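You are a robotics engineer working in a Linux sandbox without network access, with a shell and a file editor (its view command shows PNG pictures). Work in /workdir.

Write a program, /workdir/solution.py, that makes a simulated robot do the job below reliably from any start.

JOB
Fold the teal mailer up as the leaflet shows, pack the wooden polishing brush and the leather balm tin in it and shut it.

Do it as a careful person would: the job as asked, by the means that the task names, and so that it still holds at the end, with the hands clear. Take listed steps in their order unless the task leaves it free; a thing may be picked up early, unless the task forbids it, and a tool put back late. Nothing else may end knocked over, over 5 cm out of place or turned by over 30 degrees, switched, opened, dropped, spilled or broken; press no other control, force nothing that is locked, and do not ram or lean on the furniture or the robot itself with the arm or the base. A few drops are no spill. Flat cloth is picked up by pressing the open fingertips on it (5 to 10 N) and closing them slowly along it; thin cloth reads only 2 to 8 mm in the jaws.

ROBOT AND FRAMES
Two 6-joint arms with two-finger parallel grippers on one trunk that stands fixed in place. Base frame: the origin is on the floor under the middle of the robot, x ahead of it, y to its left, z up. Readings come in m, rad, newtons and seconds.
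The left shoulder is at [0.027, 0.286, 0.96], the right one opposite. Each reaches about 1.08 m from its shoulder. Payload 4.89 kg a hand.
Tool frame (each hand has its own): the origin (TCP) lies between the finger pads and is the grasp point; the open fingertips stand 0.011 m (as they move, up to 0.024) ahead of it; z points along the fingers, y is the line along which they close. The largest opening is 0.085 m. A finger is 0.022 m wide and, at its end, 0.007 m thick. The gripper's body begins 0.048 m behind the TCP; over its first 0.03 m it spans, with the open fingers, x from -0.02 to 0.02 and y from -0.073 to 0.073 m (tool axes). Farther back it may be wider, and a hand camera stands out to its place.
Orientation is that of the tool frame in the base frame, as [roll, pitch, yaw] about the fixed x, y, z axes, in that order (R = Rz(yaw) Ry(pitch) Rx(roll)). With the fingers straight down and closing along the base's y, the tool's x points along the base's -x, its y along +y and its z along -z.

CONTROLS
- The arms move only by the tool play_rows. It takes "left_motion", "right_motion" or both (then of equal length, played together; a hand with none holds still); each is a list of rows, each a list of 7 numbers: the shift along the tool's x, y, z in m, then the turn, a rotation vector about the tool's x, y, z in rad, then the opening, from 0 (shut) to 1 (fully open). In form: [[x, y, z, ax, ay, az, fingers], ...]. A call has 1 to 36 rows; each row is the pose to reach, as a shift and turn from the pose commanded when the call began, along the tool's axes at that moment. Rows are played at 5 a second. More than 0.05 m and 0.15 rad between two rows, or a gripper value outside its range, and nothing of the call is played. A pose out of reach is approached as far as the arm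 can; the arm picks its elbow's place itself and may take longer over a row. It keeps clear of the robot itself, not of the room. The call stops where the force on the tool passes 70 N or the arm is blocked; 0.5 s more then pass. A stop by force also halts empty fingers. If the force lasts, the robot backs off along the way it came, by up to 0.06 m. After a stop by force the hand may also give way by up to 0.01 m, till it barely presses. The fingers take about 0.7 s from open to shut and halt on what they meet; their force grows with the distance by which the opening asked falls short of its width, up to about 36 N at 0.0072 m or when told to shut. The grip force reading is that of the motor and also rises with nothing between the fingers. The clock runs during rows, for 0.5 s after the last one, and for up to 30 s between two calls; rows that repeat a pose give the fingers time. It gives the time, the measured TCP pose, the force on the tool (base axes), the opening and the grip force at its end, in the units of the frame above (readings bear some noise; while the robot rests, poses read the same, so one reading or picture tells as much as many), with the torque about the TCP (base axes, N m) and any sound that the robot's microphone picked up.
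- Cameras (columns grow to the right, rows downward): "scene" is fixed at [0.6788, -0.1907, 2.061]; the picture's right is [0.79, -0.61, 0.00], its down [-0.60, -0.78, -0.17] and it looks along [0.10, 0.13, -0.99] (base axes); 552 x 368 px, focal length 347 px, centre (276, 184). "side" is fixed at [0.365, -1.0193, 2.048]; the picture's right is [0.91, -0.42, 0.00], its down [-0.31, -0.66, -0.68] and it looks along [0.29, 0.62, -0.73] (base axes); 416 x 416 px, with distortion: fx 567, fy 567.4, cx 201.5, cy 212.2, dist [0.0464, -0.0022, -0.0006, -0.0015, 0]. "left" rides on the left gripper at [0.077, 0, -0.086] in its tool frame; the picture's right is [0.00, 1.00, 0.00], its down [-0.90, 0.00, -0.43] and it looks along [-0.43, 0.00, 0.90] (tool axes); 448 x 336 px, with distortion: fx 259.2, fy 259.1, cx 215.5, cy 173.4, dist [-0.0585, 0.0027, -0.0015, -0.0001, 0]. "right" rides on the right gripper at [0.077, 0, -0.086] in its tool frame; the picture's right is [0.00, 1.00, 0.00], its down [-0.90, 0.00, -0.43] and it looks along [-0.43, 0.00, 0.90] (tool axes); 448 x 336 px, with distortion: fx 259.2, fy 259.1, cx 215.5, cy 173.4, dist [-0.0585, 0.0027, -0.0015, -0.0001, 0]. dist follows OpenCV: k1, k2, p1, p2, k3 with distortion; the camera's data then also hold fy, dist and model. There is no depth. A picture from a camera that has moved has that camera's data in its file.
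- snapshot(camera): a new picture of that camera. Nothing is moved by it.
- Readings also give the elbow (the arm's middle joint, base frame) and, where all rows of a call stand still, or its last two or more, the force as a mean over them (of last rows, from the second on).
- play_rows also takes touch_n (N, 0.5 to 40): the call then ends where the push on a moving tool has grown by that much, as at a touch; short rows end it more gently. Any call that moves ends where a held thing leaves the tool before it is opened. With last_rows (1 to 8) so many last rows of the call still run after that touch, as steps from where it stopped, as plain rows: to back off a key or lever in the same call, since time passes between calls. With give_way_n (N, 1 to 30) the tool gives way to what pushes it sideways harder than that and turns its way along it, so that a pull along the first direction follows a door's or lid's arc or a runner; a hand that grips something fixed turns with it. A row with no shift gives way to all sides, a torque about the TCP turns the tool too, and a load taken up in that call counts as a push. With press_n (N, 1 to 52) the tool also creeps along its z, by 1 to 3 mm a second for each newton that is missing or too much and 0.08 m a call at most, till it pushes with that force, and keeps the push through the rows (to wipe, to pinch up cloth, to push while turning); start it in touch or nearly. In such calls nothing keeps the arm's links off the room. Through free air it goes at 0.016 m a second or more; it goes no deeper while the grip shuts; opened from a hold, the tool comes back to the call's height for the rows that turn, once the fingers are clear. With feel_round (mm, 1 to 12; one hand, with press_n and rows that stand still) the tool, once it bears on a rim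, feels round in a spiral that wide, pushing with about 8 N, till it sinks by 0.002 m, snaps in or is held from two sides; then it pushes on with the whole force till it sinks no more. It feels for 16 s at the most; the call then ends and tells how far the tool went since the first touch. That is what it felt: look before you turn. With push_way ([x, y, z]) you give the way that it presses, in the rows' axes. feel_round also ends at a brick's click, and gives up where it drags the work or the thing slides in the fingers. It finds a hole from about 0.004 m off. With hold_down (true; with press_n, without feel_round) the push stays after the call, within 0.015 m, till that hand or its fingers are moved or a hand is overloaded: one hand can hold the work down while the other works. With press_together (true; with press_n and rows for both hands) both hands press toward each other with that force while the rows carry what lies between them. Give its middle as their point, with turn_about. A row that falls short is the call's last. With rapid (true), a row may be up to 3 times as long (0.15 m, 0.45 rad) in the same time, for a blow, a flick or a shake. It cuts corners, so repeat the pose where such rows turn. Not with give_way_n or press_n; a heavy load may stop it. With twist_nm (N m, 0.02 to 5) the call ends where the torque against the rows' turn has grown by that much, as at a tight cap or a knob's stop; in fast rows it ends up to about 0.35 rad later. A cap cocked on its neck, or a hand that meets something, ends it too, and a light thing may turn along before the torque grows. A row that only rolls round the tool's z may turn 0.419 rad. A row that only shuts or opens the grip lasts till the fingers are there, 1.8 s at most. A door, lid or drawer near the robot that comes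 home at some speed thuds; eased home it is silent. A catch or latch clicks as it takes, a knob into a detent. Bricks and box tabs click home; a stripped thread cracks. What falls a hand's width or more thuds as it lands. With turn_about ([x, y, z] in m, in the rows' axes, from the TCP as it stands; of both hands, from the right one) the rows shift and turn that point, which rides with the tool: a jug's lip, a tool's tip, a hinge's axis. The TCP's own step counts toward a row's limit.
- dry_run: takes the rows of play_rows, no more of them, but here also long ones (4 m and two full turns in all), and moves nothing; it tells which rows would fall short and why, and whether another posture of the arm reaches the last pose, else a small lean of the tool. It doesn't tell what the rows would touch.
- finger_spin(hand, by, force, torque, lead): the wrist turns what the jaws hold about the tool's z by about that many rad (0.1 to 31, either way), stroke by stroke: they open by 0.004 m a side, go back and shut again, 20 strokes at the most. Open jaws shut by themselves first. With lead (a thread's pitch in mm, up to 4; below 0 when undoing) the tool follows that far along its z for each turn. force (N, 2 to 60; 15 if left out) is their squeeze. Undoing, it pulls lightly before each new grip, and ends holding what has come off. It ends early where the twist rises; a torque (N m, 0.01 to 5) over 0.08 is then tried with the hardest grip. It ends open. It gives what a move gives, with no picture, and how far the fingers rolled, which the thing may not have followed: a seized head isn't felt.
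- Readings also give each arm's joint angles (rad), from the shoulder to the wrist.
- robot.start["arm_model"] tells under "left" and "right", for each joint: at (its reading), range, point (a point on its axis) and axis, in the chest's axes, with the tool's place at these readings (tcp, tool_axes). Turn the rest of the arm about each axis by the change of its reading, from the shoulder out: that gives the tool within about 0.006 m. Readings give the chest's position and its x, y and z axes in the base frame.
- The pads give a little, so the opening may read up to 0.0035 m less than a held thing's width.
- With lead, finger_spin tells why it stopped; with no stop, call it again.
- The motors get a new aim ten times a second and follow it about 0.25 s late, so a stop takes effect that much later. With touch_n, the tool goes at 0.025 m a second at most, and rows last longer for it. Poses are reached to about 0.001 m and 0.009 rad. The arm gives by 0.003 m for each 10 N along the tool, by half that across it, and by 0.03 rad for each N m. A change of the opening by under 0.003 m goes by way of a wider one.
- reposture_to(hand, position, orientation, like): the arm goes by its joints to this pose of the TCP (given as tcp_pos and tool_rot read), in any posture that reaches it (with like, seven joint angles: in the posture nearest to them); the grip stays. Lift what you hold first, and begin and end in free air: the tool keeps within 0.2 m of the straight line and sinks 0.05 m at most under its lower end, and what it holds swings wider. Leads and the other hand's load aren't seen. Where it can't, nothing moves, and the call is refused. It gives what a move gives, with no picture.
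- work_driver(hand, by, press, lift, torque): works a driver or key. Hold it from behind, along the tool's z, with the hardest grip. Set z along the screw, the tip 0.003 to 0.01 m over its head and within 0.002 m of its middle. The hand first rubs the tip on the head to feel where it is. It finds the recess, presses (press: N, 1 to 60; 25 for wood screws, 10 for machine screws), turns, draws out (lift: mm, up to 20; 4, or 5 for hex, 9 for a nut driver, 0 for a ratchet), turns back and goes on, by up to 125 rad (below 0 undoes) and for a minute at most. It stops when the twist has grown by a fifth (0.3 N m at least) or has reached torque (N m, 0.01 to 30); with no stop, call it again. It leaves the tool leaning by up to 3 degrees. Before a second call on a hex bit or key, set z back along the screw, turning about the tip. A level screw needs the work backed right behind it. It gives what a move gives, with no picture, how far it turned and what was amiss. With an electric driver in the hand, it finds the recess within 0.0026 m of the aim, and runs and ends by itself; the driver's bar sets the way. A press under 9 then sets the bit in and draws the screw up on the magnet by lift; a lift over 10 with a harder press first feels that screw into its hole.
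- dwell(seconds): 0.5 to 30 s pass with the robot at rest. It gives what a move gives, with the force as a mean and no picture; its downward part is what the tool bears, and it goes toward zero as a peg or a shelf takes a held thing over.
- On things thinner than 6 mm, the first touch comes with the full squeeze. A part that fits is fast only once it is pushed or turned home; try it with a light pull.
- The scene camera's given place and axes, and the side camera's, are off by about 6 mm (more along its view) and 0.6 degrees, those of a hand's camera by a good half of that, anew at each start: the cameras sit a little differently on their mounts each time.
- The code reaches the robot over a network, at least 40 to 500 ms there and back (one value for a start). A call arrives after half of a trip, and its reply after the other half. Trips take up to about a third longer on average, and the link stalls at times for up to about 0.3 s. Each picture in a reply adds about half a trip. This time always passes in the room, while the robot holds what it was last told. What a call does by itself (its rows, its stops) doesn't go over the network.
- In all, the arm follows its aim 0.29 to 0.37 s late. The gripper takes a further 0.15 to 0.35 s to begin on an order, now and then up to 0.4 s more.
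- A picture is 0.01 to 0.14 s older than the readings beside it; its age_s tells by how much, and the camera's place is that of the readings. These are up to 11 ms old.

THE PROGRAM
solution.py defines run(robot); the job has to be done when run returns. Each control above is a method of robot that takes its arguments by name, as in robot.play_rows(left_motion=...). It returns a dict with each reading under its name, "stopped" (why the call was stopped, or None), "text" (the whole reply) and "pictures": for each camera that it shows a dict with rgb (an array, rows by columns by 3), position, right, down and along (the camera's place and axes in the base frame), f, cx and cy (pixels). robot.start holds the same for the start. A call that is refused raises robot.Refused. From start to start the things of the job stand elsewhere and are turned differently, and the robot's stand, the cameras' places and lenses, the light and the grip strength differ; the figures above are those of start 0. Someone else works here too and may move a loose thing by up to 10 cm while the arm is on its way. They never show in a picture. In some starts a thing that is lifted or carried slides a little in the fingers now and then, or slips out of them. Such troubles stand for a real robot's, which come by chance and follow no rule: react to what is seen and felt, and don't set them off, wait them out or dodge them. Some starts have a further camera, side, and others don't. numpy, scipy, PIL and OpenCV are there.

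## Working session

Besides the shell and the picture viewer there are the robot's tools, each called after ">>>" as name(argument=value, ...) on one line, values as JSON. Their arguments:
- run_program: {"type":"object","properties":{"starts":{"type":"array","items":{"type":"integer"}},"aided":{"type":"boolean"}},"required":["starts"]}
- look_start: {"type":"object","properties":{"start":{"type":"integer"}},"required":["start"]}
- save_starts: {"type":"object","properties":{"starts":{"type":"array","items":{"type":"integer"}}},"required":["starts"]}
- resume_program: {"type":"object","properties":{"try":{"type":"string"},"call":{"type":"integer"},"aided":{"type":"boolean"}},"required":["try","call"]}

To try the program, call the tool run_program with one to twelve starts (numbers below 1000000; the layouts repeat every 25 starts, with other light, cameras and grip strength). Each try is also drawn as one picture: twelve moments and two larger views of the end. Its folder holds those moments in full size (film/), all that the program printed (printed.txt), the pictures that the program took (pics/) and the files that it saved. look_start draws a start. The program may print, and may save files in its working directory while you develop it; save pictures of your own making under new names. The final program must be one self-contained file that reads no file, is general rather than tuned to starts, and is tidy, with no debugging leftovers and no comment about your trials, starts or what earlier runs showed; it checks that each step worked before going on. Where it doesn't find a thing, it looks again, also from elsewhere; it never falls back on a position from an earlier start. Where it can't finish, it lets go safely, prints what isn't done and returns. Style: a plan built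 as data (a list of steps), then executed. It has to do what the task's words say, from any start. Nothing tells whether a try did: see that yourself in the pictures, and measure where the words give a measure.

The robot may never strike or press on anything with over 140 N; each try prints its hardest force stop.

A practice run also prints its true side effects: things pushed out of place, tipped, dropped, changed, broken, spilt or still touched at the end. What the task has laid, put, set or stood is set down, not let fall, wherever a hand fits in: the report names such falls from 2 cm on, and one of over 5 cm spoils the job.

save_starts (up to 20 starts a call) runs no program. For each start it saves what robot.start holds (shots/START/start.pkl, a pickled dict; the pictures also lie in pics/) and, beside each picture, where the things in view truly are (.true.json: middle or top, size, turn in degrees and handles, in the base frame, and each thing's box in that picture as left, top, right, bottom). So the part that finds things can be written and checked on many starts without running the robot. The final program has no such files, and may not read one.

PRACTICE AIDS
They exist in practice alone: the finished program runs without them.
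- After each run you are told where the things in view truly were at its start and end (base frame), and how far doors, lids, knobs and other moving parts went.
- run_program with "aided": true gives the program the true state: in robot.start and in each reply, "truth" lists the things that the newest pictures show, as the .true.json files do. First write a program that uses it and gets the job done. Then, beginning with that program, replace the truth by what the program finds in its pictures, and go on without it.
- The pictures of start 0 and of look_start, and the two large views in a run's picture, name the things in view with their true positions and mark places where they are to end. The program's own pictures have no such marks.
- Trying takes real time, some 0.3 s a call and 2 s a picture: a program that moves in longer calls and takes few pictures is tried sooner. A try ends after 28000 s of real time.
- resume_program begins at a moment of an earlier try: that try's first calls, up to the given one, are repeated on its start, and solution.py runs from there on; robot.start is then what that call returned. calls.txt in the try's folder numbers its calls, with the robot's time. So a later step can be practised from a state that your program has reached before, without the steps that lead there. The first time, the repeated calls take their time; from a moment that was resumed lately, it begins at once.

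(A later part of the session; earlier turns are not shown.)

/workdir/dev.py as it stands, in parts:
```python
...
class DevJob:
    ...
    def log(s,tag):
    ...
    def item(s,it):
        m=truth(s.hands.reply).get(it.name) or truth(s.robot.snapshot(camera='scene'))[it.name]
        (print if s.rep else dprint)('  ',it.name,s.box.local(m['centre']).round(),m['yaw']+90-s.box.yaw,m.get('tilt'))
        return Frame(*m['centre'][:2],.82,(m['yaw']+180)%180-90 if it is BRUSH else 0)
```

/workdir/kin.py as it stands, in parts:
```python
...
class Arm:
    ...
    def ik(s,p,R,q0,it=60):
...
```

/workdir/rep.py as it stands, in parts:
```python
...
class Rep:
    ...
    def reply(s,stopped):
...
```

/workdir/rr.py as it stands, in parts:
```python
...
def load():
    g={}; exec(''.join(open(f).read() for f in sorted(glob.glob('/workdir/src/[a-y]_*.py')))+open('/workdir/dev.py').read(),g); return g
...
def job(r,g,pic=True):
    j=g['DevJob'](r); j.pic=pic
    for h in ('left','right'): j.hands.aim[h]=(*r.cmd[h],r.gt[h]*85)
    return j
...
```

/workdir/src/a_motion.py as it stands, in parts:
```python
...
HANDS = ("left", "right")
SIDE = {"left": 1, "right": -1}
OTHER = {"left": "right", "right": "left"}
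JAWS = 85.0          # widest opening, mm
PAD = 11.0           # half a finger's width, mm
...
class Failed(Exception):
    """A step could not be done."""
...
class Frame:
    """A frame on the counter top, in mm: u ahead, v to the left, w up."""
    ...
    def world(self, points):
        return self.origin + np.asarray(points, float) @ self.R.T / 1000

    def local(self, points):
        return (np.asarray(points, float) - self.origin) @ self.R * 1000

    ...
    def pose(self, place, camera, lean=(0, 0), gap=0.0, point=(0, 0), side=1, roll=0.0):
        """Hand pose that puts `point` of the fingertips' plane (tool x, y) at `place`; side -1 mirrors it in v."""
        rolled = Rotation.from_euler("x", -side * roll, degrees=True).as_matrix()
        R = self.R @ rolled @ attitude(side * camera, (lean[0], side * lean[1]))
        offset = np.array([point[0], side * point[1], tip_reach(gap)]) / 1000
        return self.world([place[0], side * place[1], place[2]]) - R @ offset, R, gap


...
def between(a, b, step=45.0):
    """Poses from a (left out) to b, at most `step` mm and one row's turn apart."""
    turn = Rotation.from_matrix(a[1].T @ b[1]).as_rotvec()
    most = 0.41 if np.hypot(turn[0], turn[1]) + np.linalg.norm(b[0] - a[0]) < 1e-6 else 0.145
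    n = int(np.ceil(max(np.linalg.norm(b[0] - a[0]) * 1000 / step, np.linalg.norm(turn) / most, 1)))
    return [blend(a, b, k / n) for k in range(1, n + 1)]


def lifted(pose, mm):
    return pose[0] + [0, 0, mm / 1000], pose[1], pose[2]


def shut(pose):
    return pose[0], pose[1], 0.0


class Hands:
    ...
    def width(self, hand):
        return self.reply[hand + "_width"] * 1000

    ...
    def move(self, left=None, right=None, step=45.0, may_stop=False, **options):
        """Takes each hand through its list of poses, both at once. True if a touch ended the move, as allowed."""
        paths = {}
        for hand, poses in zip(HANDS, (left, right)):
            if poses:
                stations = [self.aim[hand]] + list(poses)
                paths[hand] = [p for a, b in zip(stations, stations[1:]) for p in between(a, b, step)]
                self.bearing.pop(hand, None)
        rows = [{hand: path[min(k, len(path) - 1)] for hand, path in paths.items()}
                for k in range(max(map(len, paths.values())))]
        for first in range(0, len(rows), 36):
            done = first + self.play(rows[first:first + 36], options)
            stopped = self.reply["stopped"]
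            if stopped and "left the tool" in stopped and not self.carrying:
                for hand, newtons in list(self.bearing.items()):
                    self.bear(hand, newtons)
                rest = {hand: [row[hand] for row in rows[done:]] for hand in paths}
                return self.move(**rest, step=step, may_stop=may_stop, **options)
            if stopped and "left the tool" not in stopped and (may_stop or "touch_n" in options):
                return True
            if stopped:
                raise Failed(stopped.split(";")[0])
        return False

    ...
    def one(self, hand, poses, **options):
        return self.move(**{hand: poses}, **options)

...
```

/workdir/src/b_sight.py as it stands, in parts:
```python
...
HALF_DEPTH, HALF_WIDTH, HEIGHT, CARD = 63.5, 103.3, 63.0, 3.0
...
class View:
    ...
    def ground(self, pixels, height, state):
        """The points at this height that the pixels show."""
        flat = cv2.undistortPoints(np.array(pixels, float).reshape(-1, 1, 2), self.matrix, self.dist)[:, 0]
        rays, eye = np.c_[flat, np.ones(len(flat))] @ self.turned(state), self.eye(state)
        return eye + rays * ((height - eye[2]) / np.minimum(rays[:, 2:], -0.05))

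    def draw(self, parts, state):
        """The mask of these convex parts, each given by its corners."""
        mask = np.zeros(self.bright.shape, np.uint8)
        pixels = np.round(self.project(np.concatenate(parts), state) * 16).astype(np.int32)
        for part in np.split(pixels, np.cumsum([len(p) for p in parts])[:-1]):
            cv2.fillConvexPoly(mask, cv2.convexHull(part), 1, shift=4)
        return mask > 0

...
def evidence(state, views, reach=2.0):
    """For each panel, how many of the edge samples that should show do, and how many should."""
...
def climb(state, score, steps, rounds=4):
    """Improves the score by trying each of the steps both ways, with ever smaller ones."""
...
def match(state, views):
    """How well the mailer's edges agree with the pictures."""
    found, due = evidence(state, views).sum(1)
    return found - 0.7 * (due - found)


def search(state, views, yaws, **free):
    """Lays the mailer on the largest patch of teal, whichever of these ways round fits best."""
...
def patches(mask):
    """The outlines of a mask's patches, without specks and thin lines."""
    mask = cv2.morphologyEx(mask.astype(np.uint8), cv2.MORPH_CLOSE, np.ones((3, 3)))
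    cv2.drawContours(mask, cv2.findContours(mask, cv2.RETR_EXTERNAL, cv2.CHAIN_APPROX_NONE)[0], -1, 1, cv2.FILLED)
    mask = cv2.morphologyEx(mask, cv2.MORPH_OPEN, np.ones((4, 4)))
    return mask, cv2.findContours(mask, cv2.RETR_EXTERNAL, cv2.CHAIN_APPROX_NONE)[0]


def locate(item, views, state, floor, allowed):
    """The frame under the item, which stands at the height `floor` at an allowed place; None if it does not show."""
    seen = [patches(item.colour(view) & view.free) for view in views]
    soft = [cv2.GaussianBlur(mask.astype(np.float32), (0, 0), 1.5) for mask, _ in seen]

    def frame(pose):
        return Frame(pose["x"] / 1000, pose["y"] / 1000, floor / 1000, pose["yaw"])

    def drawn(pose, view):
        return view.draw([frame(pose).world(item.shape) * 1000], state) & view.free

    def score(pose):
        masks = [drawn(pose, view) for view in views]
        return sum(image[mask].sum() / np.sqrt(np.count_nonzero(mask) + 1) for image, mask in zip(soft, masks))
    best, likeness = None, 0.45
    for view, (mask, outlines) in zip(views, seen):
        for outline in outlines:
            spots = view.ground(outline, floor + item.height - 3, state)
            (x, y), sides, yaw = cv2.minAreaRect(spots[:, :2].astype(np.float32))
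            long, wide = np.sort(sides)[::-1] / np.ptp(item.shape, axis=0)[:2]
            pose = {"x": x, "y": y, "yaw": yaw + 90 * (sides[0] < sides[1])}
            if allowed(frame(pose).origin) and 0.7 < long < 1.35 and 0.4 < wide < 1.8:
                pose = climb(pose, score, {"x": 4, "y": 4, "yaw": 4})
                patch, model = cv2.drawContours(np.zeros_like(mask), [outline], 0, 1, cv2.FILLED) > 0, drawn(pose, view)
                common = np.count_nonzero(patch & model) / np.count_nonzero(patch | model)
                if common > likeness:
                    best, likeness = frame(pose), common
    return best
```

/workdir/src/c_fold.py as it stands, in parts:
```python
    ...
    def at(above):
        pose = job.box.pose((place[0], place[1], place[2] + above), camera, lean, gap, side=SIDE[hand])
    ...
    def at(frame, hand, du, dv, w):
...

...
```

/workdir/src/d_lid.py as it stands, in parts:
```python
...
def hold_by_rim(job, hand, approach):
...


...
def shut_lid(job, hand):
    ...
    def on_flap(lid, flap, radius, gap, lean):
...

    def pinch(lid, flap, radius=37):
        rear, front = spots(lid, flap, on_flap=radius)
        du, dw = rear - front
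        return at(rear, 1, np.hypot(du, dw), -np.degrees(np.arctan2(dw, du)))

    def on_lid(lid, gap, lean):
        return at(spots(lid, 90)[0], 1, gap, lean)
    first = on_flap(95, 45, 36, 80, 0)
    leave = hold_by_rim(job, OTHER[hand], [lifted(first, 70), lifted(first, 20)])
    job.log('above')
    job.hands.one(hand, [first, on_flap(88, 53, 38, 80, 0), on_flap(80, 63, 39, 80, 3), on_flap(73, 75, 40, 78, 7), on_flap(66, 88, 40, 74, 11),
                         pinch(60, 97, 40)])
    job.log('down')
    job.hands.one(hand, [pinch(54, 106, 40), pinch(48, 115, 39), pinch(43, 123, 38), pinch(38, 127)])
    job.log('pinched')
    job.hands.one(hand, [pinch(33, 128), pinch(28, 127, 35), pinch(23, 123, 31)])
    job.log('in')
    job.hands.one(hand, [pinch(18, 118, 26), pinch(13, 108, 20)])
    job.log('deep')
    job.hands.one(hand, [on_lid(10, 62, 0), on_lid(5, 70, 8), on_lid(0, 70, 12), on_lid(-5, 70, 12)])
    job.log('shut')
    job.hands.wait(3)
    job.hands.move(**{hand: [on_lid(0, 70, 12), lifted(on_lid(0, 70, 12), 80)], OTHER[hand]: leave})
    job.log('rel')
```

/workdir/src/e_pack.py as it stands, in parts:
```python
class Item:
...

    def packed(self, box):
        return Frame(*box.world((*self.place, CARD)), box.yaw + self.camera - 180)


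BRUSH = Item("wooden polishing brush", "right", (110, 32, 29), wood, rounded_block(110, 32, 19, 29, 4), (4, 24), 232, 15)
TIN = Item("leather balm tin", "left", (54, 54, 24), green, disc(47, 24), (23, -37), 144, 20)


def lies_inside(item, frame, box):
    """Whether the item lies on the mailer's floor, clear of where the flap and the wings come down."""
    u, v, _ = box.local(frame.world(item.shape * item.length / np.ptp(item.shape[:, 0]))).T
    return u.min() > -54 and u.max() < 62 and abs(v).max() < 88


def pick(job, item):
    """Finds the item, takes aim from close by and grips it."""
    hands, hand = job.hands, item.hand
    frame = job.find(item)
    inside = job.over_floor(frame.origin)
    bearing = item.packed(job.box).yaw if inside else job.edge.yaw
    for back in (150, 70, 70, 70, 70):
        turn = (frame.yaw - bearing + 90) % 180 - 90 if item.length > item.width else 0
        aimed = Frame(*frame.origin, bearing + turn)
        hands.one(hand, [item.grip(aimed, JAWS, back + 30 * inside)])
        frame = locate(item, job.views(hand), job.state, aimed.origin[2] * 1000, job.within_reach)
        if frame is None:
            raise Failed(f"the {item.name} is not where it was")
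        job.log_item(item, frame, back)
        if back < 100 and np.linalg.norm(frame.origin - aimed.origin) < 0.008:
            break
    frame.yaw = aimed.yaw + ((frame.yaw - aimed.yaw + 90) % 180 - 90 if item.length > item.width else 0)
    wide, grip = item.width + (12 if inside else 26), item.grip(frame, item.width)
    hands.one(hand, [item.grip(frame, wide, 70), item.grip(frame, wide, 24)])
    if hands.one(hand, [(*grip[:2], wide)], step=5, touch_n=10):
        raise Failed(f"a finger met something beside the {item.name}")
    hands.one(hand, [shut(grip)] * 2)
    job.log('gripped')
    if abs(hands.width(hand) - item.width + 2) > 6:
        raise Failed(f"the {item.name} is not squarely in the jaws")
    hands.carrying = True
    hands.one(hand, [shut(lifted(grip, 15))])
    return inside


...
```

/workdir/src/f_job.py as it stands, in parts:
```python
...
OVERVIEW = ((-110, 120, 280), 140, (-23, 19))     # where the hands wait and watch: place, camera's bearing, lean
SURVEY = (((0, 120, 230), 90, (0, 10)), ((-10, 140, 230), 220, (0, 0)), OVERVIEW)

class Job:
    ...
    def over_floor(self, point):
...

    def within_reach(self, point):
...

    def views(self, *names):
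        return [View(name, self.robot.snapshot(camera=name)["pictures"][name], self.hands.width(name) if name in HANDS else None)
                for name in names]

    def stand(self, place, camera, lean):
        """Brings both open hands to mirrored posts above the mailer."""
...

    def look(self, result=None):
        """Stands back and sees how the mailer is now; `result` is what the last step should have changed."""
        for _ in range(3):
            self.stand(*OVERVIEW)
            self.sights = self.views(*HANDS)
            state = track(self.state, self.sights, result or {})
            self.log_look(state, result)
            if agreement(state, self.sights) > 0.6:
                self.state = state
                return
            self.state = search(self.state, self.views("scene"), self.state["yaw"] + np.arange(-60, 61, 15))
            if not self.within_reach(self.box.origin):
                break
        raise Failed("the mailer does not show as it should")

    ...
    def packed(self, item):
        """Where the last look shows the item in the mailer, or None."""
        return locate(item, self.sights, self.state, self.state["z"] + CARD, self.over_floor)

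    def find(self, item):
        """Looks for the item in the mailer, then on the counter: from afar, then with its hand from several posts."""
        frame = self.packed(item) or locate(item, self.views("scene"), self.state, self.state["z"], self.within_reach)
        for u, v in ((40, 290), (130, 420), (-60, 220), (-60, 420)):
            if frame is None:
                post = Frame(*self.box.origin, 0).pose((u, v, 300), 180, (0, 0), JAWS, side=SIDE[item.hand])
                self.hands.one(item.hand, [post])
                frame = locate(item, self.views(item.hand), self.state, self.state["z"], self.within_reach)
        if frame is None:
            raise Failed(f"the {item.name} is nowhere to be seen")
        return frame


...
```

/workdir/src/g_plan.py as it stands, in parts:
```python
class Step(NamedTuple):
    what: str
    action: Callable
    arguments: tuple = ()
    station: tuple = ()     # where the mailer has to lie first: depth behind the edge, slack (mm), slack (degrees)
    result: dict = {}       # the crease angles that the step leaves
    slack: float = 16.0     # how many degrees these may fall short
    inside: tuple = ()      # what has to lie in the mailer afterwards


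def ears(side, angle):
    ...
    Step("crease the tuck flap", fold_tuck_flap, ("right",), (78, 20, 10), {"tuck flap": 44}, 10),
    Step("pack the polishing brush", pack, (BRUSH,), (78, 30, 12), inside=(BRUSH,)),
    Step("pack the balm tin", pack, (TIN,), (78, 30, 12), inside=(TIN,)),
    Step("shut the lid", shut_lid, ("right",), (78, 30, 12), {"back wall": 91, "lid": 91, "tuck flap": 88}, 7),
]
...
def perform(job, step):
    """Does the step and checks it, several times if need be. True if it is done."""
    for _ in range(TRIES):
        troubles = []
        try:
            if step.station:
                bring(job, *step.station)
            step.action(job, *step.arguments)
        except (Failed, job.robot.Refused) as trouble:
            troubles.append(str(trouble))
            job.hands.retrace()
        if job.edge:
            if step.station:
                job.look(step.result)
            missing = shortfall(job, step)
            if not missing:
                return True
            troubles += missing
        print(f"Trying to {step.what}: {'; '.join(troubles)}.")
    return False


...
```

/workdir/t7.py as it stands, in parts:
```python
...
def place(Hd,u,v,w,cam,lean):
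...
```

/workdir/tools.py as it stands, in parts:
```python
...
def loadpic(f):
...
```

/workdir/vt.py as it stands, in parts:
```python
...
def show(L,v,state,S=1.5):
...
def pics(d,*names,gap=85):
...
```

```bash
cd /workdir; for s in 3 4 6 7 9 10 11 13 14 15 17 18; do echo "=== $s"; grep -E "glance|ears|brush [0-9]|tin [0-9]|rocked|survey" runs/033_start$s/log.txt | cut -c1-90 | awk '{printf "%s | ", $0} END {print ""}' | sed 's/wooden polishing//g; s/leather balm//g; s/  */ /g; s/np.float64//g'; python3 - <<E
import json,glob
f=glob.glob('shots/$s/pics/000_scene.true.json')
if f:
    T=json.load(open(f[0])); T=T if isinstance(T,list) else T.get('things',T)
    print([(t['name'][:6],t.get('centre') or t.get('top')) for t in T if t['name'] in('wooden polishing brush','leather balm tin','teal mailer')])
E
done
```

```text
=== 3
survey {'x': 746.8, 'y': -16.4, 'z': 821.8, 'yaw': -28.2} [0.95, 0.96, 0.94, 0.96, 0.95, 0 | glance 0.81 [(-0.3), (0.6), (-0.1)] | on ears t=198 L [0, 1, 2] R [0, 0, 6] l[1, -2, 0] r[0, -1, 2] w 52 39 TRUE [0, -2, 1],1 l | ears [67, 75] | brush 150 [ 743.1 -349.9 819.8] 17.1 | brush 70 [ 742.7 -350.4 819.8] 17.0 | tin 150 [775.2 289.5 819.8] -3.3 | tin 70 [774.3 289.5 819.8] 121.7 | 
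[('teal m', [0.746, -0.016, 0.821]), ('wooden', [0.742, -0.357, 0.834]), ('leathe', [0.774, 0.289, 0.832])]
=== 4
survey {'x': 750.7, 'y': 0.4, 'z': 819.5, 'yaw': -19.2} [0.94, 0.96, 0.96, 0.96, 0.94, 0.9 | glance 0.81 [(-0.3), (0.2), (-0.2)] | on ears t=189 L [0, 0, 0] R [1, -1, 6] l[2, 1, 0] r[1, 1, 3] w 51 40 TRUE [0, -1, 1],-0 l | rocked t=202 L [1, 2, 0] R [0, 0, 7] r[0, 1, 3] w 10 41 TRUE [2, -2, 3],-0 B=91 lfe=90 lb | ears [80, 80] | brush 150 [ 765.3 -353. 820.1] 159.4 | brush 70 [ 764.8 -352.9 820.1] 159.3 | tin 150 [797.6 313.5 820.1] 90.7 | tin 70 [796.8 313. 820.1] 27.9 | tin 150 [662.3 159.8 820.1] 85.2 | tin 70 [661.5 159.6 820.1] 84.5 | 
[('teal m', [0.751, 0.0, 0.821]), ('wooden', [0.768, -0.357, 0.834]), ('leathe', [0.798, 0.313, 0.832])]
=== 6
survey {'x': 758.7, 'y': 14.8, 'z': 819.6, 'yaw': 1.3} [0.94, 0.95, 0.96, 0.97, 0.94, 0.96 | glance 0.8 [(-0.2), (0.1), (-0.0)] | on ears t=217 L [0, 0, 0] R [0, 0, 5] r[0, 0, 2] w 52 38 TRUE [0, 0, 1],-0 lfe=86 lbe=86 | rocked t=231 L [0, 2, 1] R [1, -1, 7] r[0, 1, 3] w 9 40 TRUE [2, -2, 2],1 B=91 lfe=90 lbe | ears [85, 85] | brush 150 [ 846.8 -344.5 820.1] 24.1 | brush 70 [ 846.3 -345. 820.1] 24.2 | tin 150 [776. 309.7 820.1] 103.6 | tin 70 [775. 309.2 820.1] 89.1 | 
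[('teal m', [0.759, 0.015, 0.821]), ('wooden', [0.847, -0.346, 0.834]), ('leathe', [0.776, 0.309, 0.832])]
=== 7
survey {'x': 747.5, 'y': -87.2, 'z': 820.2, 'yaw': 1.1} [0.95, 0.94, 0.97, 0.97, 0.94, 0.9 | glance 0.82 [(-0.3), (0.5), (0.1)] | on ears t=193 L [0, 0, 0] R [0, 0, 5] r[0, 0, 2] w 52 39 TRUE [0, 1, 1],-0 lfe=87 lbe=84 | ears [78, 82] | brush 150 [ 771.8 -381.9 820.1] 27.8 | brush 70 [ 772. -382. 820.1] 27.8 | tin 150 [792.5 313.7 820.1] 81.5 | tin 70 [792.1 313.8 820.1] 87.5 | 
[('teal m', [0.747, -0.087, 0.821]), ('wooden', [0.773, -0.383, 0.834]), ('leathe', [0.792, 0.314, 0.832])]
=== 9
survey {'x': 730.6, 'y': -89.0, 'z': 821.9, 'yaw': 1.1} [0.96, 0.95, 0.97, 0.96, 0.95, 0.9 | glance 0.81 [(-0.3), (0.2), (0.2)] | on ears t=194 L [0, 0, 0] R [0, 0, 4] r[1, 0, 3] w 52 40 TRUE [0, 0, 1],-0 lfe=84 lbe=86 | rocked t=206 L [1, 2, 0] R [-1, 0, 7] r[0, 0, 4] w 10 42 TRUE [2, -2, 3],-0 B=90 lfe=90 l | ears [77, 78] | brush 150 [ 786.1 -371. 820. ] 12.3 | brush 70 [ 785.8 -370.9 820. ] 12.4 | tin 150 [759. 315.8 820. ] 95.3 | tin 70 [758.1 315.4 820. ] 3.5 | 
[('teal m', [0.73, -0.089, 0.821]), ('wooden', [0.785, -0.373, 0.834]), ('leathe', [0.757, 0.315, 0.832])]
=== 10
survey {'x': 714.8, 'y': -21.5, 'z': 819.4, 'yaw': -13.1} [0.94, 0.93, 0.94, 0.96, 0.94, 0 | glance 0.78 [(-0.8), (0.3), (-0.2)] | on ears t=198 L [0, 0, 0] R [1, -1, 6] r[0, 1, 2] w 52 40 TRUE [-1, -1, 1],-0 lfe=83 lbe= | ears [77, 78] | brush 150 [ 747.2 -351.1 820.3] 164.8 | brush 70 [ 745.7 -351.5 820.3] 164.9 | brush 150 [ 746.6 -351. 820.3] 165.0 | brush 70 [ 746. -350.9 820.3] 164.7 | tin 150 [782.3 302.7 820.3] 92.1 | tin 70 [781.6 301.8 820.3] 85.2 | 
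[('teal m', [0.715, -0.022, 0.821]), ('wooden', [0.746, -0.352, 0.834]), ('leathe', [0.782, 0.301, 0.832])]
=== 11
survey {'x': 742.6, 'y': -28.2, 'z': 821.1, 'yaw': -15.4} [0.95, 0.96, 0.97, 0.95, 0.96, 0 | glance 0.81 [(-0.5), (0.6), (-0.2)] | on ears t=209 L [0, 0, 0] R [0, 0, 5] r[1, 0, 2] w 53 40 TRUE [0, 0, 1],0 lfe=85 lbe=85 l | rocked t=224 L [1, 4, 0] R [0, 0, 6] r[0, 0, 3] w 9 42 TRUE [1, -2, 3],0 B=91 lfe=90 lbe= | ears [81, 79] | brush 150 [ 761.5 -390.3 820.1] 8.9 | brush 70 [ 760.8 -390.7 820.1] 8.8 | tin 150 [761.9 261.5 820.1] 95.9 | tin 70 [761. 261.4 820.1] 138.0 | 
[('teal m', [0.743, -0.029, 0.821]), ('wooden', [0.761, -0.392, 0.834]), ('leathe', [0.762, 0.261, 0.832])]
=== 13
survey {'x': 715.1, 'y': -59.1, 'z': 820.1, 'yaw': -8.2} [0.94, 0.96, 0.95, 0.98, 0.95, 0. | glance 0.8 [(-0.4), (-0.3), (-0.1)] | on ears t=197 L [0, 0, 0] R [0, -1, 8] l[0, 2, 0] r[1, 1, 2] w 52 40 TRUE [0, -1, 1],0 B= | ears [78, 81] | brush 150 [ 766.5 -373.9 820. ] 161.0 | brush 70 [ 766.2 -374.1 820. ] 161.3 | brush 150 [ 766.8 -373.5 820. ] 161.0 | brush 70 [ 766.6 -373.9 820. ] 161.3 | brush 150 [ 766.7 -373.7 820. ] 161.3 | brush 70 [ 766.1 -373.8 820. ] 161.3 | tin 150 [768.9 291.7 820. ] 96.2 | tin 70 [767.7 291.4 820. ] 94.1 | 
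[('teal m', [0.714, -0.06, 0.821]), ('wooden', [0.765, -0.376, 0.834]), ('leathe', [0.768, 0.291, 0.832])]
=== 14
survey {'x': 735.6, 'y': -12.3, 'z': 819.9, 'yaw': 28.4} [0.94, 0.96, 0.96, 0.94, 0.95, 0. | glance 0.81 [(-0.7), (-0.3), (0.2)] | on ears t=204 L [0, 0, 0] R [0, 0, 5] r[0, 1, 2] w 52 39 TRUE [0, 0, 1],0 lfe=88 lbe=87 l | ears [81, 79] | brush 150 [ 829.2 -390.9 820. ] 145.1 | brush 70 [ 828.5 -390.6 820. ] 144.8 | tin 150 [774.6 296.1 820. ] 84.2 | tin 70 [773.5 295.4 820. ] 94.1 | tin 150 [754.9 274.7 820. ] 95.1 | tin 70 [754.3 274.1 820. ] 95.1 | 
[('teal m', [0.735, -0.012, 0.821]), ('wooden', [0.828, -0.391, 0.834]), ('leathe', [0.774, 0.295, 0.832])]
=== 15
survey {'x': 743.5, 'y': -28.5, 'z': 821.1, 'yaw': 14.9} [0.97, 0.95, 0.97, 0.96, 0.95, 0. | glance 0.81 [(-0.2), (0.1), (-0.1)] | on ears t=181 L [0, 1, 2] R [0, 0, 9] l[1, -4, 0] r[-1, -4, 4] w 52 41 TRUE [3, -1, 1],1 | ears [86, 78] | brush 150 [ 852.1 -336.6 820.1] 0.5 | brush 70 [ 852.2 -336.8 820.1] 0.7 | tin 150 [787.3 310.8 820.1] 37.4 | tin 70 [786.6 310.3 820.1] 56.2 | 
[('teal m', [0.743, -0.028, 0.821]), ('wooden', [0.852, -0.338, 0.834]), ('leathe', [0.787, 0.31, 0.832])]
=== 17
survey {'x': 736.4, 'y': -67.9, 'z': 819.4, 'yaw': -17.4} [0.95, 0.95, 0.94, 0.95, 0.95, 0 | glance 0.82 [(-0.6), (0.4), (-0.2)] | on ears t=182 L [0, 0, 0] R [0, -1, 5] r[0, 0, 3] w 52 40 TRUE [0, 0, 1],-0 lfe=83 lbe=86 | ears [74, 79] | brush 150 [ 842.6 -385.6 820.1] 14.7 | brush 70 [ 842.4 -386.4 820.1] 14.6 | tin 150 [758.4 288.3 820.1] 27.3 | tin 70 [756.9 287.5 820.1] 87.2 | 
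[('teal m', [0.736, -0.068, 0.821]), ('wooden', [0.841, -0.388, 0.834]), ('leathe', [0.758, 0.287, 0.832])]
=== 18
survey {'x': 763.1, 'y': -22.9, 'z': 821.1, 'yaw': -24.4} [0.94, 0.95, 0.93, 0.96, 0.94, 0 | glance 0.8 [(-0.0), (-0.0), (-0.2)] | on ears t=207 L [0, 0, 0] R [0, 0, 4] r[1, 1, 3] w 52 39 TRUE [-1, 0, 2],-1 lfe=84 lbe=87 | ears [83, 84] | brush 150 [ 785.5 -370.3 820.3] 30.3 | brush 70 [ 785.7 -370.8 820.3] 30.7 | tin 150 [783.7 277.5 820.3] 86.6 | tin 70 [782.2 276.8 820.3] 92.0 | 
[('teal m', [0.763, -0.023, 0.821]), ('wooden', [0.785, -0.373, 0.834]), ('leathe', [0.782, 0.277, 0.832])]
```

```bash
cd /workdir; cat vt.py; ls runs/033_start14/pics | tail -12
```

```text
import pickle,glob,numpy as np,cv2,time,json
from rr import load
from tools import montage
g=load(); globals().update({k:v for k,v in g.items() if not k.startswith('__')})
TN={n:'teal mailer '+n.replace('wing','lid wing') for n in MAILER.names}
def look(d,k,cams=('left','right')):
    L=pickle.load(open(f'{d}/look{k:02d}.pkl','rb'))
    return L,[View(c,p,(0 if L['tag']=='glance' else 85) if c in HANDS else None) for c,p in L['pictures'].items() if c in cams]
def tstate(T):
    m=T['teal mailer']; s=dict(x=m['centre'][0]*1000,y=m['centre'][1]*1000,z=820.,yaw=m['yaw']+90.)
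    s.update({n:T[t]['now'] for n,t in TN.items() if t in T and n!='base'}); return s
def show(L,v,state,S=1.5):
    im=cv2.resize(L['pictures'][v.name]['rgb'][...,::-1].copy(),None,fx=S,fy=S,interpolation=cv2.INTER_CUBIC)
    fr=cv2.resize(v.free.astype(np.uint8),im.shape[1::-1],interpolation=0)==0; im[fr,2]=np.clip(im[fr,2].astype(int)+50,0,255)
    c,p,o=MAILER.contour(state,v); e=v.teal_edge(p,o,2)
    for q,x in zip(p,e): cv2.circle(im,tuple(np.round(((q+.5)*S-.5)*16).astype(int)),20,(0,0,255) if np.isnan(x) else (0,255,255),-1,cv2.LINE_AA,4)
    return im
from tools import loadpic
def pics(d,*names,gap=85):
    out=[]
    for n in names:
        c=loadpic(f'{d}/pics/{n}.png'); cam=n.split('_')[1]; out.append(View(cam,c,gap if cam in HANDS else None))
    return out
232_left.json
232_left.png
233_right.json
233_right.png
245_left.json
245_left.png
246_right.json
246_right.png
259_left.json
259_left.png
260_right.json
260_right.png
```

```bash
cd /workdir; cat rr.py | head -30; cat > t25.py <<'E'
from vt import *
import sys
d='runs/033_start14'
out=[]
for k,names in ((18,('245_left','246_right')),(19,('259_left','260_right'))):
    S=pickle.load(open(f'{d}/state{k}.pkl','rb'))
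    vs=pics(d,*names)
    for v,n in zip(vs,names):
        L={'pictures':{v.name:loadpic(f'{d}/pics/{n}.png')}}
        out.append(show(L,v,S['state'],1.5))
    for lid,fl in ((91,88),(82,101),(98,98),(85,88),(80,88),(75,100)):
        st={**S['state'],'lid':lid,'tuck flap':fl}
        print(k,lid,fl,match(st,vs),evidence(st,vs).sum(1))
cv2.imwrite('v/a.png',np.vstack([np.hstack(out[:2]),np.hstack(out[2:])]))
E
python3 t25.py
```

```text
import glob,pickle,copy,numpy as np,mujoco
from rep import Rep
def load():
    g={}; exec(''.join(open(f).read() for f in sorted(glob.glob('/workdir/src/[a-y]_*.py')))+open('/workdir/dev.py').read(),g); return g
def save(r,name):
    d={k:copy.deepcopy(getattr(r,k)) for k in ('mx','set','cmd','lag','g','gt','lock','q')}; d.update(qpos=r.d.qpos.copy(),eq=r.d.eq_active.copy(),t=r.d.time); pickle.dump(d,open(f'/workdir/v/{name}.pk','wb'))
def restore(name,**kw):
    r=Rep(**kw); d=pickle.load(open(f'/workdir/v/{name}.pk','rb')); r.d.qpos[:]=d.pop('qpos'); r.d.eq_active[:]=d.pop('eq'); r.d.time=d.pop('t'); r.d.qvel[:]=0
    for k,v in d.items(): setattr(r,k,v)
    am=r.start['arm_model']; r.start=r.dwell(.2); r.start['arm_model']=am; r.report(); return r
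def job(r,g,pic=True):
    j=g['DevJob'](r); j.pic=pic
    for h in ('left','right'): j.hands.aim[h]=(*r.cmd[h],r.gt[h]*85)
    return j
def boxed(x=.624,y=-.04,yaw=0,**kw):
    r=Rep(box=(x,y,yaw),**kw)
    for n,(q,mx) in {'front wall':(89.5,136),'back wall':(88,136),'ear':(90,157),'outer':(90,96),'top':(90,94),'inner':(90,110)}.items():
        for i,k in enumerate(r.names):
            if n in k: r.d.qpos[r.qa[i]]=np.radians(q); r.mx[i]=np.radians(mx); r.set[i]=.58*np.radians(mx)
    r.d.eq_active[:]=1; r.lock={'left':True,'right':True}
    am=r.start['arm_model']; r.start=r.dwell(.5); r.start['arm_model']=am; r.report(); return r
18 91 88 200.0 [207. 217.]
18 82 101 242.0 [256. 276.]
18 98 98 243.9 [253. 266.]
18 85 88 195.6 [211. 233.]
18 80 88 200.7 [221. 250.]
18 75 100 216.5 [241. 276.]
19 91 88 205.0 [212. 222.]
19 82 101 242.0 [256. 276.]
19 98 98 245.9 [255. 268.]
19 85 88 199.9 [216. 239.]
19 80 88 186.0 [221. 271.]
19 75 100 218.5 [243. 278.]
```

View /workdir/v/a.png

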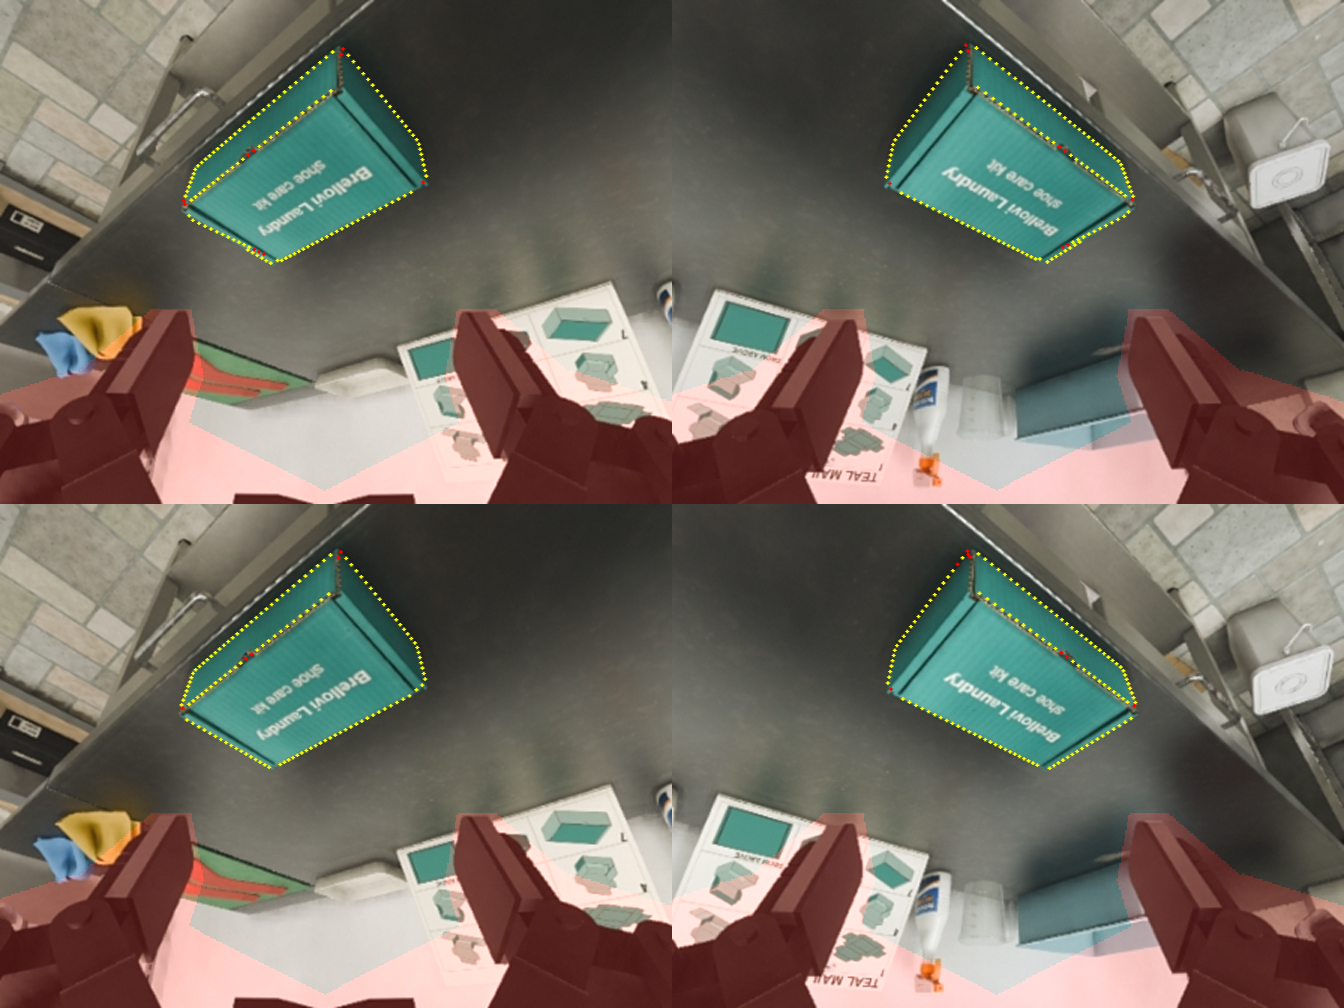

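```bash
cd /workdir; rm -rf src_old3; cp -r src src_old3; python3 - <<'E'
import re
def sub(f,a,b):
    s=open(f).read(); assert s.count(a)==1,(f,a,s.count(a)); open(f,'w').write(s.replace(a,b))
# yaw fix
sub('src/e_pack.py','''    for back in (150, 70, 70, 70, 70):
        turn = (frame.yaw - bearing + 90) % 180 - 90 if item.length > item.width else 0
        aimed = Frame(*frame.origin, bearing + turn)
''','''    for back in (150, 70, 70, 70, 70):
        aimed = item.nearest(frame, bearing)
''')
sub('src/e_pack.py','''    frame.yaw = aimed.yaw + ((frame.yaw - aimed.yaw + 90) % 180 - 90 if item.length > item.width else 0)
''','''    frame = item.nearest(frame, aimed.yaw)
''')
sub('src/e_pack.py','''    def packed(self, box):''','''    def nearest(self, frame, yaw):
        """Of the frames that describe the item as it lies in `frame`, the one whose yaw is nearest to this."""
        turn = (frame.yaw - yaw + 90) % 180 - 90 if self.length > self.width else 0
        return Frame(*frame.origin, yaw + turn)

    def packed(self, box):''')
# low view
sub('src/f_job.py','''SURVEY = (''','''SIDELONG = ((0, 220, 120), 90, (0, 45))           # from here the lid shows edge on
SURVEY = (''')
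sub('src/f_job.py','''    def look(self, result=None):''','''    def look(self, result=None, post=OVERVIEW):''')
sub('src/f_job.py','''            self.stand(*OVERVIEW)
            self.sights''','''            self.stand(*post)
            self.sights''')
sub('src/f_job.py','''            self.state = search(self.state, self.views("scene"), self.state["yaw"] + np.arange(-60, 61, 15))
''','''            post = OVERVIEW
            self.state = search(self.state, self.views("scene"), self.state["yaw"] + np.arange(-60, 61, 15))
''')
sub('src/g_plan.py','''    inside: tuple = ()      # what has to lie in the mailer afterwards
''','''    inside: tuple = ()      # what has to lie in the mailer afterwards
    post: tuple = OVERVIEW  # where the result is checked from
''')
sub('src/g_plan.py','''"tuck flap": 88}, 7),''','''"tuck flap": 88}, 6, post=SIDELONG),''')
sub('src/g_plan.py','''            if step.station:
                job.look(step.result)
''','''            job.look(step.result, step.post)
''')
E
cat > t26.py <<'E'
from rr import load
g=load(); globals().update({k:v for k,v in g.items() if not k.startswith('__')})
import kin
A=kin.load()
box=Frame(.675,-.045,.82,0)
for h in HANDS:
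    q=A[h].at.copy()
    a=box.pose(*OVERVIEW,85,side=SIDE[h]); 
    q,e=A[h].ik(a[0],a[1],q,200); print(h,q.round(2),e)
    b=box.pose(*SIDELONG,85,side=SIDE[h])
    for p,R,_ in between(a,b):
        q,e=A[h].ik(p,R,q); print('  ',q.round(2),round(e,4))
    print(box.local(p+R@[.077,0,-.086]).round(), A[h].rng.round(2).tolist())
E
python3 t26.py
```

```text
left [ 0.3   0.01  0.    1.85  2.35  1.38 -0.35] 1.657495252067116e-06
   [ 0.21  0.03  0.    1.9   2.4   1.26 -0.53] 0.0
   [ 0.14  0.08  0.    1.92  2.42  1.14 -0.71] 0.0
   [ 0.07  0.13  0.    1.92  2.41  1.04 -0.89] 0.0
   [ 0.01  0.19  0.    1.9   2.36  0.95 -1.09] 0.0
   [-0.04  0.27  0.    1.86  2.29  0.87 -1.29] 0.0
   [-0.08  0.35  0.    1.8   2.18  0.82 -1.51] 0.0
   [-0.11  0.43  0.    1.72  2.04  0.79 -1.73] 0.0
[  0. 343. 134.] [[-2.97, 2.97], [-1.66, 1.95], [0.0, 0.0], [0.03, 2.86], [-1.15, 4.76], [-2.97, 2.97], [-3.05, 3.05]]
right [ 0.1  -0.11  0.    1.95  2.29  1.29 -0.54] 2.0190025756261766e-07
   [ 0.02 -0.07  0.    1.98  2.31  1.17 -0.72] 0.0
   [-0.05 -0.01  0.    1.98  2.31  1.07 -0.91] 0.0
   [-0.12  0.06  0.    1.97  2.27  0.98 -1.1 ] 0.0
   [-0.17  0.14  0.    1.94  2.21  0.91 -1.31] 0.0
   [-0.21  0.22  0.    1.88  2.12  0.86 -1.51] 0.0
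   [-0.24  0.31  0.    1.81  2.    0.83 -1.72] 0.0
   [-0.26  0.41  0.    1.71  1.87  0.82 -1.93] 0.0
[   0. -343.  134.] [[-2.97, 2.97], [-1.66, 1.95], [0.0, 0.0], [0.03, 2.86], [-1.15, 4.76], [-2.97, 2.97], [-3.05, 3.05]]
```

```bash
cd /workdir; python3 - <<'E'
def sub(f,a,b):
    s=open(f).read(); assert s.count(a)==1,(f,a,s.count(a)); open(f,'w').write(s.replace(a,b))
def tail(f,a,b):
    s=open(f).read(); assert s.count(a)==1,(f,a); open(f,'w').write(s[:s.index(a)]+b)

tail('src/b_sight.py','def locate(','''def locate(item, views, state, heights, allowed):
    """The frame under the item, which lies at one of these heights and at an allowed place; None if it does not show."""
    seen = [patches(item.colour(view) & view.free) for view in views]
    soft = [cv2.GaussianBlur(mask.astype(np.float32), (0, 0), 1.5) for mask, _ in seen]

    def frame(pose):
        return Frame(*(pose[key] / 1000 for key in "xyz"), pose["yaw"])

    def drawn(pose, view):
        return view.draw([frame(pose).world(item.shape) * 1000], state) & view.free

    def score(pose):
        masks = [drawn(pose, view) for view in views]
        return sum(image[mask].sum() / np.sqrt(np.count_nonzero(mask) + 1) for image, mask in zip(soft, masks))

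    def guesses(view, outline):
        for z in heights:
            spots = view.ground(outline, z + item.height - 3, state)
            (x, y), sides, yaw = cv2.minAreaRect(spots[:, :2].astype(np.float32))
            long, wide = np.sort(sides)[::-1] / np.ptp(item.shape, axis=0)[:2]
            pose = {"x": x, "y": y, "z": z, "yaw": yaw + 90 * (sides[0] < sides[1])}
            if allowed(frame(pose).origin) and 0.7 < long < 1.35 and 0.4 < wide < 1.8:
                yield pose
    best, likeness = None, 0.45
    for view, (mask, outlines) in zip(views, seen):
        for outline in outlines:
            pose = max(guesses(view, outline), key=score, default=None)
            if pose:
                pose = climb(pose, score, {"x": 4, "y": 4, "yaw": 4})
                patch, model = cv2.drawContours(np.zeros_like(mask), [outline], 0, 1, cv2.FILLED) > 0, drawn(pose, view)
                common = np.count_nonzero(patch & model) / np.count_nonzero(patch | model)
                if common > likeness:
                    best, likeness = frame(pose), common
    return best
''')

tail('src/e_pack.py','def lies_inside(','''def lies_well(item, frame, box):
    """Whether the item lies below the mailer's rim and clear of where the flap and the wings come down."""
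    stretch = item.length / np.ptp(item.shape[:, 0])
    u, v, w = box.local(frame.world(item.shape * [stretch, stretch, 1])).T
    return u.min() > -54 and u.max() < 65 and abs(v).max() < 88 and w.max() < HEIGHT - 8


def pick(job, item):
    """Finds the item on the counter, takes aim from close by and grips it."""
    hands, hand = job.hands, item.hand
    frame = job.find(item)
    for back in (150, 70, 70, 70, 70):
        beside_wall = abs(job.box.local(frame.origin)[1]) < HALF_WIDTH + 85
        aimed = item.nearest(frame, job.box.yaw - 90 * SIDE[hand] * beside_wall)
        hands.one(hand, [item.grip(aimed, JAWS, back)])
        frame = locate(item, job.views(hand), job.state, [job.state["z"]], job.on_counter)
        if frame is None:
            raise Failed(f"the {item.name} is not where it was")
        job.log_item(item, frame, back)
        if back < 100 and np.linalg.norm(frame.origin - aimed.origin) < 0.008:
            break
    frame, wide = item.nearest(frame, aimed.yaw), item.width + 26
    grip = item.grip(frame, item.width)
    hands.one(hand, [item.grip(frame, wide, 70), item.grip(frame, wide, 32)])
    if hands.one(hand, [(*grip[:2], wide)], step=5, touch_n=10):
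        raise Failed(f"a finger met something beside the {item.name}")
    hands.one(hand, [shut(grip)] * 2)
    job.log('gripped')
    if abs(hands.width(hand) - item.width + 2) > 6:
        raise Failed(f"the {item.name} is not squarely in the jaws")
    hands.carrying = True
    hands.one(hand, [shut(lifted(grip, 15))])


def put(job, item):
    """Carries the item in over the rim and lowers it till it touches the floor."""
    hands, hand, goal = job.hands, item.hand, item.packed(job.box)

    def carried(u, v, w):
        return shut(item.grip(Frame(*job.box.world((u, SIDE[hand] * v, w)), goal.yaw), item.width))

    def above(height):
        return shut(item.grip(goal, item.width, height))
    hands.one(hand, [carried(0, 215, 15), carried(-30, 190, HEIGHT + 20), carried(-30, 60, HEIGHT + 20),
                     above(HEIGHT + 15), above(36), above(18)], step=35)
    job.log('over')
    if hands.width(hand) < item.width - 10:
        raise Failed(f"the {item.name} has slipped out")
    hands.one(hand, [above(-7)], step=2, touch_n=4)
    job.log('down')
    p, R, _ = hands.aim[hand]
    hands.carrying = False
    hands.one(hand, [(p, R, item.width + 7)] * 2)
    job.log('open')
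    hands.one(hand, [item.grip(goal, item.width + 7, 30), item.grip(goal, item.width + 7, 100), clear_of_lid(job, hand)])
    job.log('out')


def clear_of_lid(job, hand):
    return job.box.pose((-80, 180, 170), 180, (-15, 0), job.hands.aim[hand][2], side=SIDE[hand])


def slide_into_place(job, item, frame):
    """Presses the fingertips on an item that has fallen into the mailer and draws it to its place."""
    hands, hand, goal = job.hands, item.hand, item.packed(job.box)
    top = Frame(*frame.world((0, 0, item.height)), goal.yaw)

    def above(place, back):
        return place.pose((-back * np.tan(np.radians(item.lean)) * (back > 50), 0, back), 180, (-item.lean, 0), 0, (-PAD, 0))
    leave = hold_by_rim(job, OTHER[hand], [above(top, 120), above(top, 20)])
    if hands.one(hand, [above(top, -25)], step=3, touch_n=3):
        job.log('on item')
        p, R, _ = hands.aim[hand]
        hands.one(hand, [(p + (goal.origin - frame.origin) * [1, 1, 0], R, 0)], step=4, press_n=5)
        job.log('slid')
    p, R, _ = hands.aim[hand]
    hands.one(hand, [(p - R[:, 2] * 0.1, R, 0), clear_of_lid(job, hand)])
    hands.one(OTHER[hand], leave)


def pack(job, item):
    hands, frame = job.hands, job.packed(item)
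    if frame:
        return slide_into_place(job, item, frame)
    try:
        pick(job, item)
        put(job, item)
    except Failed:
        if hands.carrying and (hands.width(item.hand) < item.width - 10 or "left the tool" in (hands.reply["stopped"] or "")):
            p, R, _ = hands.aim[item.hand]
            hands.carrying = False
            hands.one(item.hand, [(p - R[:, 2] * 0.11, R, item.width)])
            hands.trail = []
        raise
''')
sub('src/g_plan.py','lies_inside','lies_well')
sub('src/g_plan.py','inside=(BRUSH,))','inside=(BRUSH,), post=OVERHEAD)')
sub('src/g_plan.py','inside=(TIN,))','inside=(TIN,), post=OVERHEAD)')
sub('src/f_job.py','''SIDELONG = (''','''OVERHEAD = ((-45, 95, 250), 90, (0, 5))           # from here the whole floor shows
SIDELONG = (''')
sub('src/f_job.py','''            self.sights = self.views(*HANDS)
''','''            self.sights = self.views(*HANDS)
            if post != OVERVIEW:
                self.stand(*OVERVIEW)
''')
sub('src/f_job.py','''self.state["z"] + CARD, self.over_floor)''','''self.state["z"] + np.arange(CARD, HEIGHT + 5, 10), self.over_floor)''')
sub('src/f_job.py','''        """Looks for the item in the mailer, then on the counter: from afar, then with its hand from several posts."""
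        frame = self.packed(item) or locate(item, self.views("scene"), self.state, self.state["z"], self.within_reach)''','''        """Looks for the item on the counter: from afar, then with its hand from several posts."""
        frame = locate(item, self.views("scene"), self.state, [self.state["z"]], self.on_counter)''')
sub('src/f_job.py','''self.state, self.state["z"], self.within_reach)''','''self.state, [self.state["z"]], self.on_counter)''')
sub('src/f_job.py','''    def views(self''','''    def on_counter(self, point):
        return self.within_reach(point) and not self.over_floor(point)

    def views(self''')
sub('src/a_motion.py','''            if stopped:
                self.aim[hand] = p''','''            if stopped or "press_n" in options:
                self.aim[hand] = p''')
sub('src/d_lid.py','''    first = on_flap(95, 45, 36, 80, 0)
    leave = hold_by_rim(job, OTHER[hand], [lifted(first, 70), lifted(first, 20)])
    job.log('above')
    job.hands.one(hand, [first, on_flap(88, 53, 38, 80, 0), on_flap(80, 63, 39, 80, 3), on_flap(73, 75, 40, 78, 7), on_flap(66, 88, 40, 74, 11),
                         pinch(60, 97, 40)])
    job.log('down')
    job.hands.one(hand, [pinch(54, 106, 40), pinch(48, 115, 39), pinch(43, 123, 38), pinch(38, 127)])
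    job.log('pinched')
    job.hands.one(hand, [pinch(33, 128), pinch(28, 127, 35), pinch(23, 123, 31)])
    job.log('in')
    job.hands.one(hand, [pinch(18, 118, 26), pinch(13, 108, 20)])
    job.log('deep')
    job.hands.one(hand, [on_lid(10, 62, 0), on_lid(5, 70, 8), on_lid(0, 70, 12), on_lid(-5, 70, 12)])
    job.log('shut')
''','''    ajar = 180 - job.state["back wall"] - job.state["lid"]
    strokes = [[pinch(33, 128), pinch(28, 127, 35), pinch(23, 123, 31)], [pinch(18, 118, 26), pinch(13, 108, 20)],
               [on_lid(10, 62, 0), on_lid(5, 70, 8), on_lid(0, 70, 12), on_lid(-5, 70, 12)]]
    if ajar > 65:
        strokes[:0] = [[on_flap(95, 45, 36, 80, 0), on_flap(88, 53, 38, 80, 0), on_flap(80, 63, 39, 80, 3),
                        on_flap(73, 75, 40, 78, 7), on_flap(66, 88, 40, 74, 11), pinch(60, 97, 40)],
                       [pinch(54, 106, 40), pinch(48, 115, 39), pinch(43, 123, 38), pinch(38, 127)]]
    elif ajar > 27:
        strokes[:0] = [[pinch(max(ajar, 42), flap, 40) for flap in (45, 60, 75, 90, 105, 118)] + [pinch(38, 127)]]
    else:
        strokes = strokes[-1:]
    leave = hold_by_rim(job, OTHER[hand], [lifted(strokes[0][0], 70), lifted(strokes[0][0], 20)])
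    job.log('above')
    for stroke in strokes:
        job.hands.one(hand, stroke)
        job.log('lid')
''')
sub('src/d_lid.py','''np.hypot(du, dw), -np''','''min(JAWS, np.hypot(du, dw)), -np''')
E
cat > t27.py <<'E'
from rr import load
g=load(); globals().update({k:v for k,v in g.items() if not k.startswith('__')})
import kin
A=kin.load()
box=Frame(.675,-.045,.82,0)
for h in HANDS:
    q=A[h].at.copy()
    a=box.pose(*OVERVIEW,85,side=SIDE[h]); 
    q0,e=A[h].ik(a[0],a[1],q,200)
    it=TIN if h=='left' else BRUSH
    for name,b in (('over',box.pose(*OVERHEAD,85,side=SIDE[h])),('wall',it.grip(Frame(.66,-.045+SIDE[h]*.14,.82,-90*SIDE[h]),80)),
                   ('wall2',it.grip(Frame(.66,-.045+SIDE[h]*.14,.82,-170*SIDE[h]),80))):
        q=q0
        for p,R,_ in between(a,b): q,e=A[h].ik(p,R,q)
        print(h,name,q.round(2),round(e,4),box.local(p+R@[.077,0,-.086]).round())
E
python3 t27.py; grep -n "def hold_by_rim" -A2 src/d_lid.py
```

```text
left over [ 0.35  0.4   0.    1.26  1.68  1.49 -1.22] 0.0 [-45. 180. 340.]
left wall [ 0.17  0.58  0.    1.69  2.33  1.23 -1.39] 0.0 [-15. 246.  77.]
left wall2 [ 0.25  0.76  0.    1.26  1.69  1.43 -2.74] 0.0 [ 90. 158.  77.]
right over [ 0.21  0.29  0.    1.4   1.71  1.49 -1.36] 0.0 [ -45. -180.  340.]
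right wall [ 0.07  0.51  0.    1.75  2.28  1.31 -1.5 ] 0.0 [ -15. -234.   91.]
right wall2 [ 0.13  0.62  0.    1.48  1.85  1.49 -2.84] 0.0 [  77. -156.   91.]
23:def hold_by_rim(job, hand, approach):
24-    return hold(job, hand, approach, (-10, HALF_WIDTH + 4, HEIGHT - 2), 90, (0, 25), high=60, newtons=16)
25-
```

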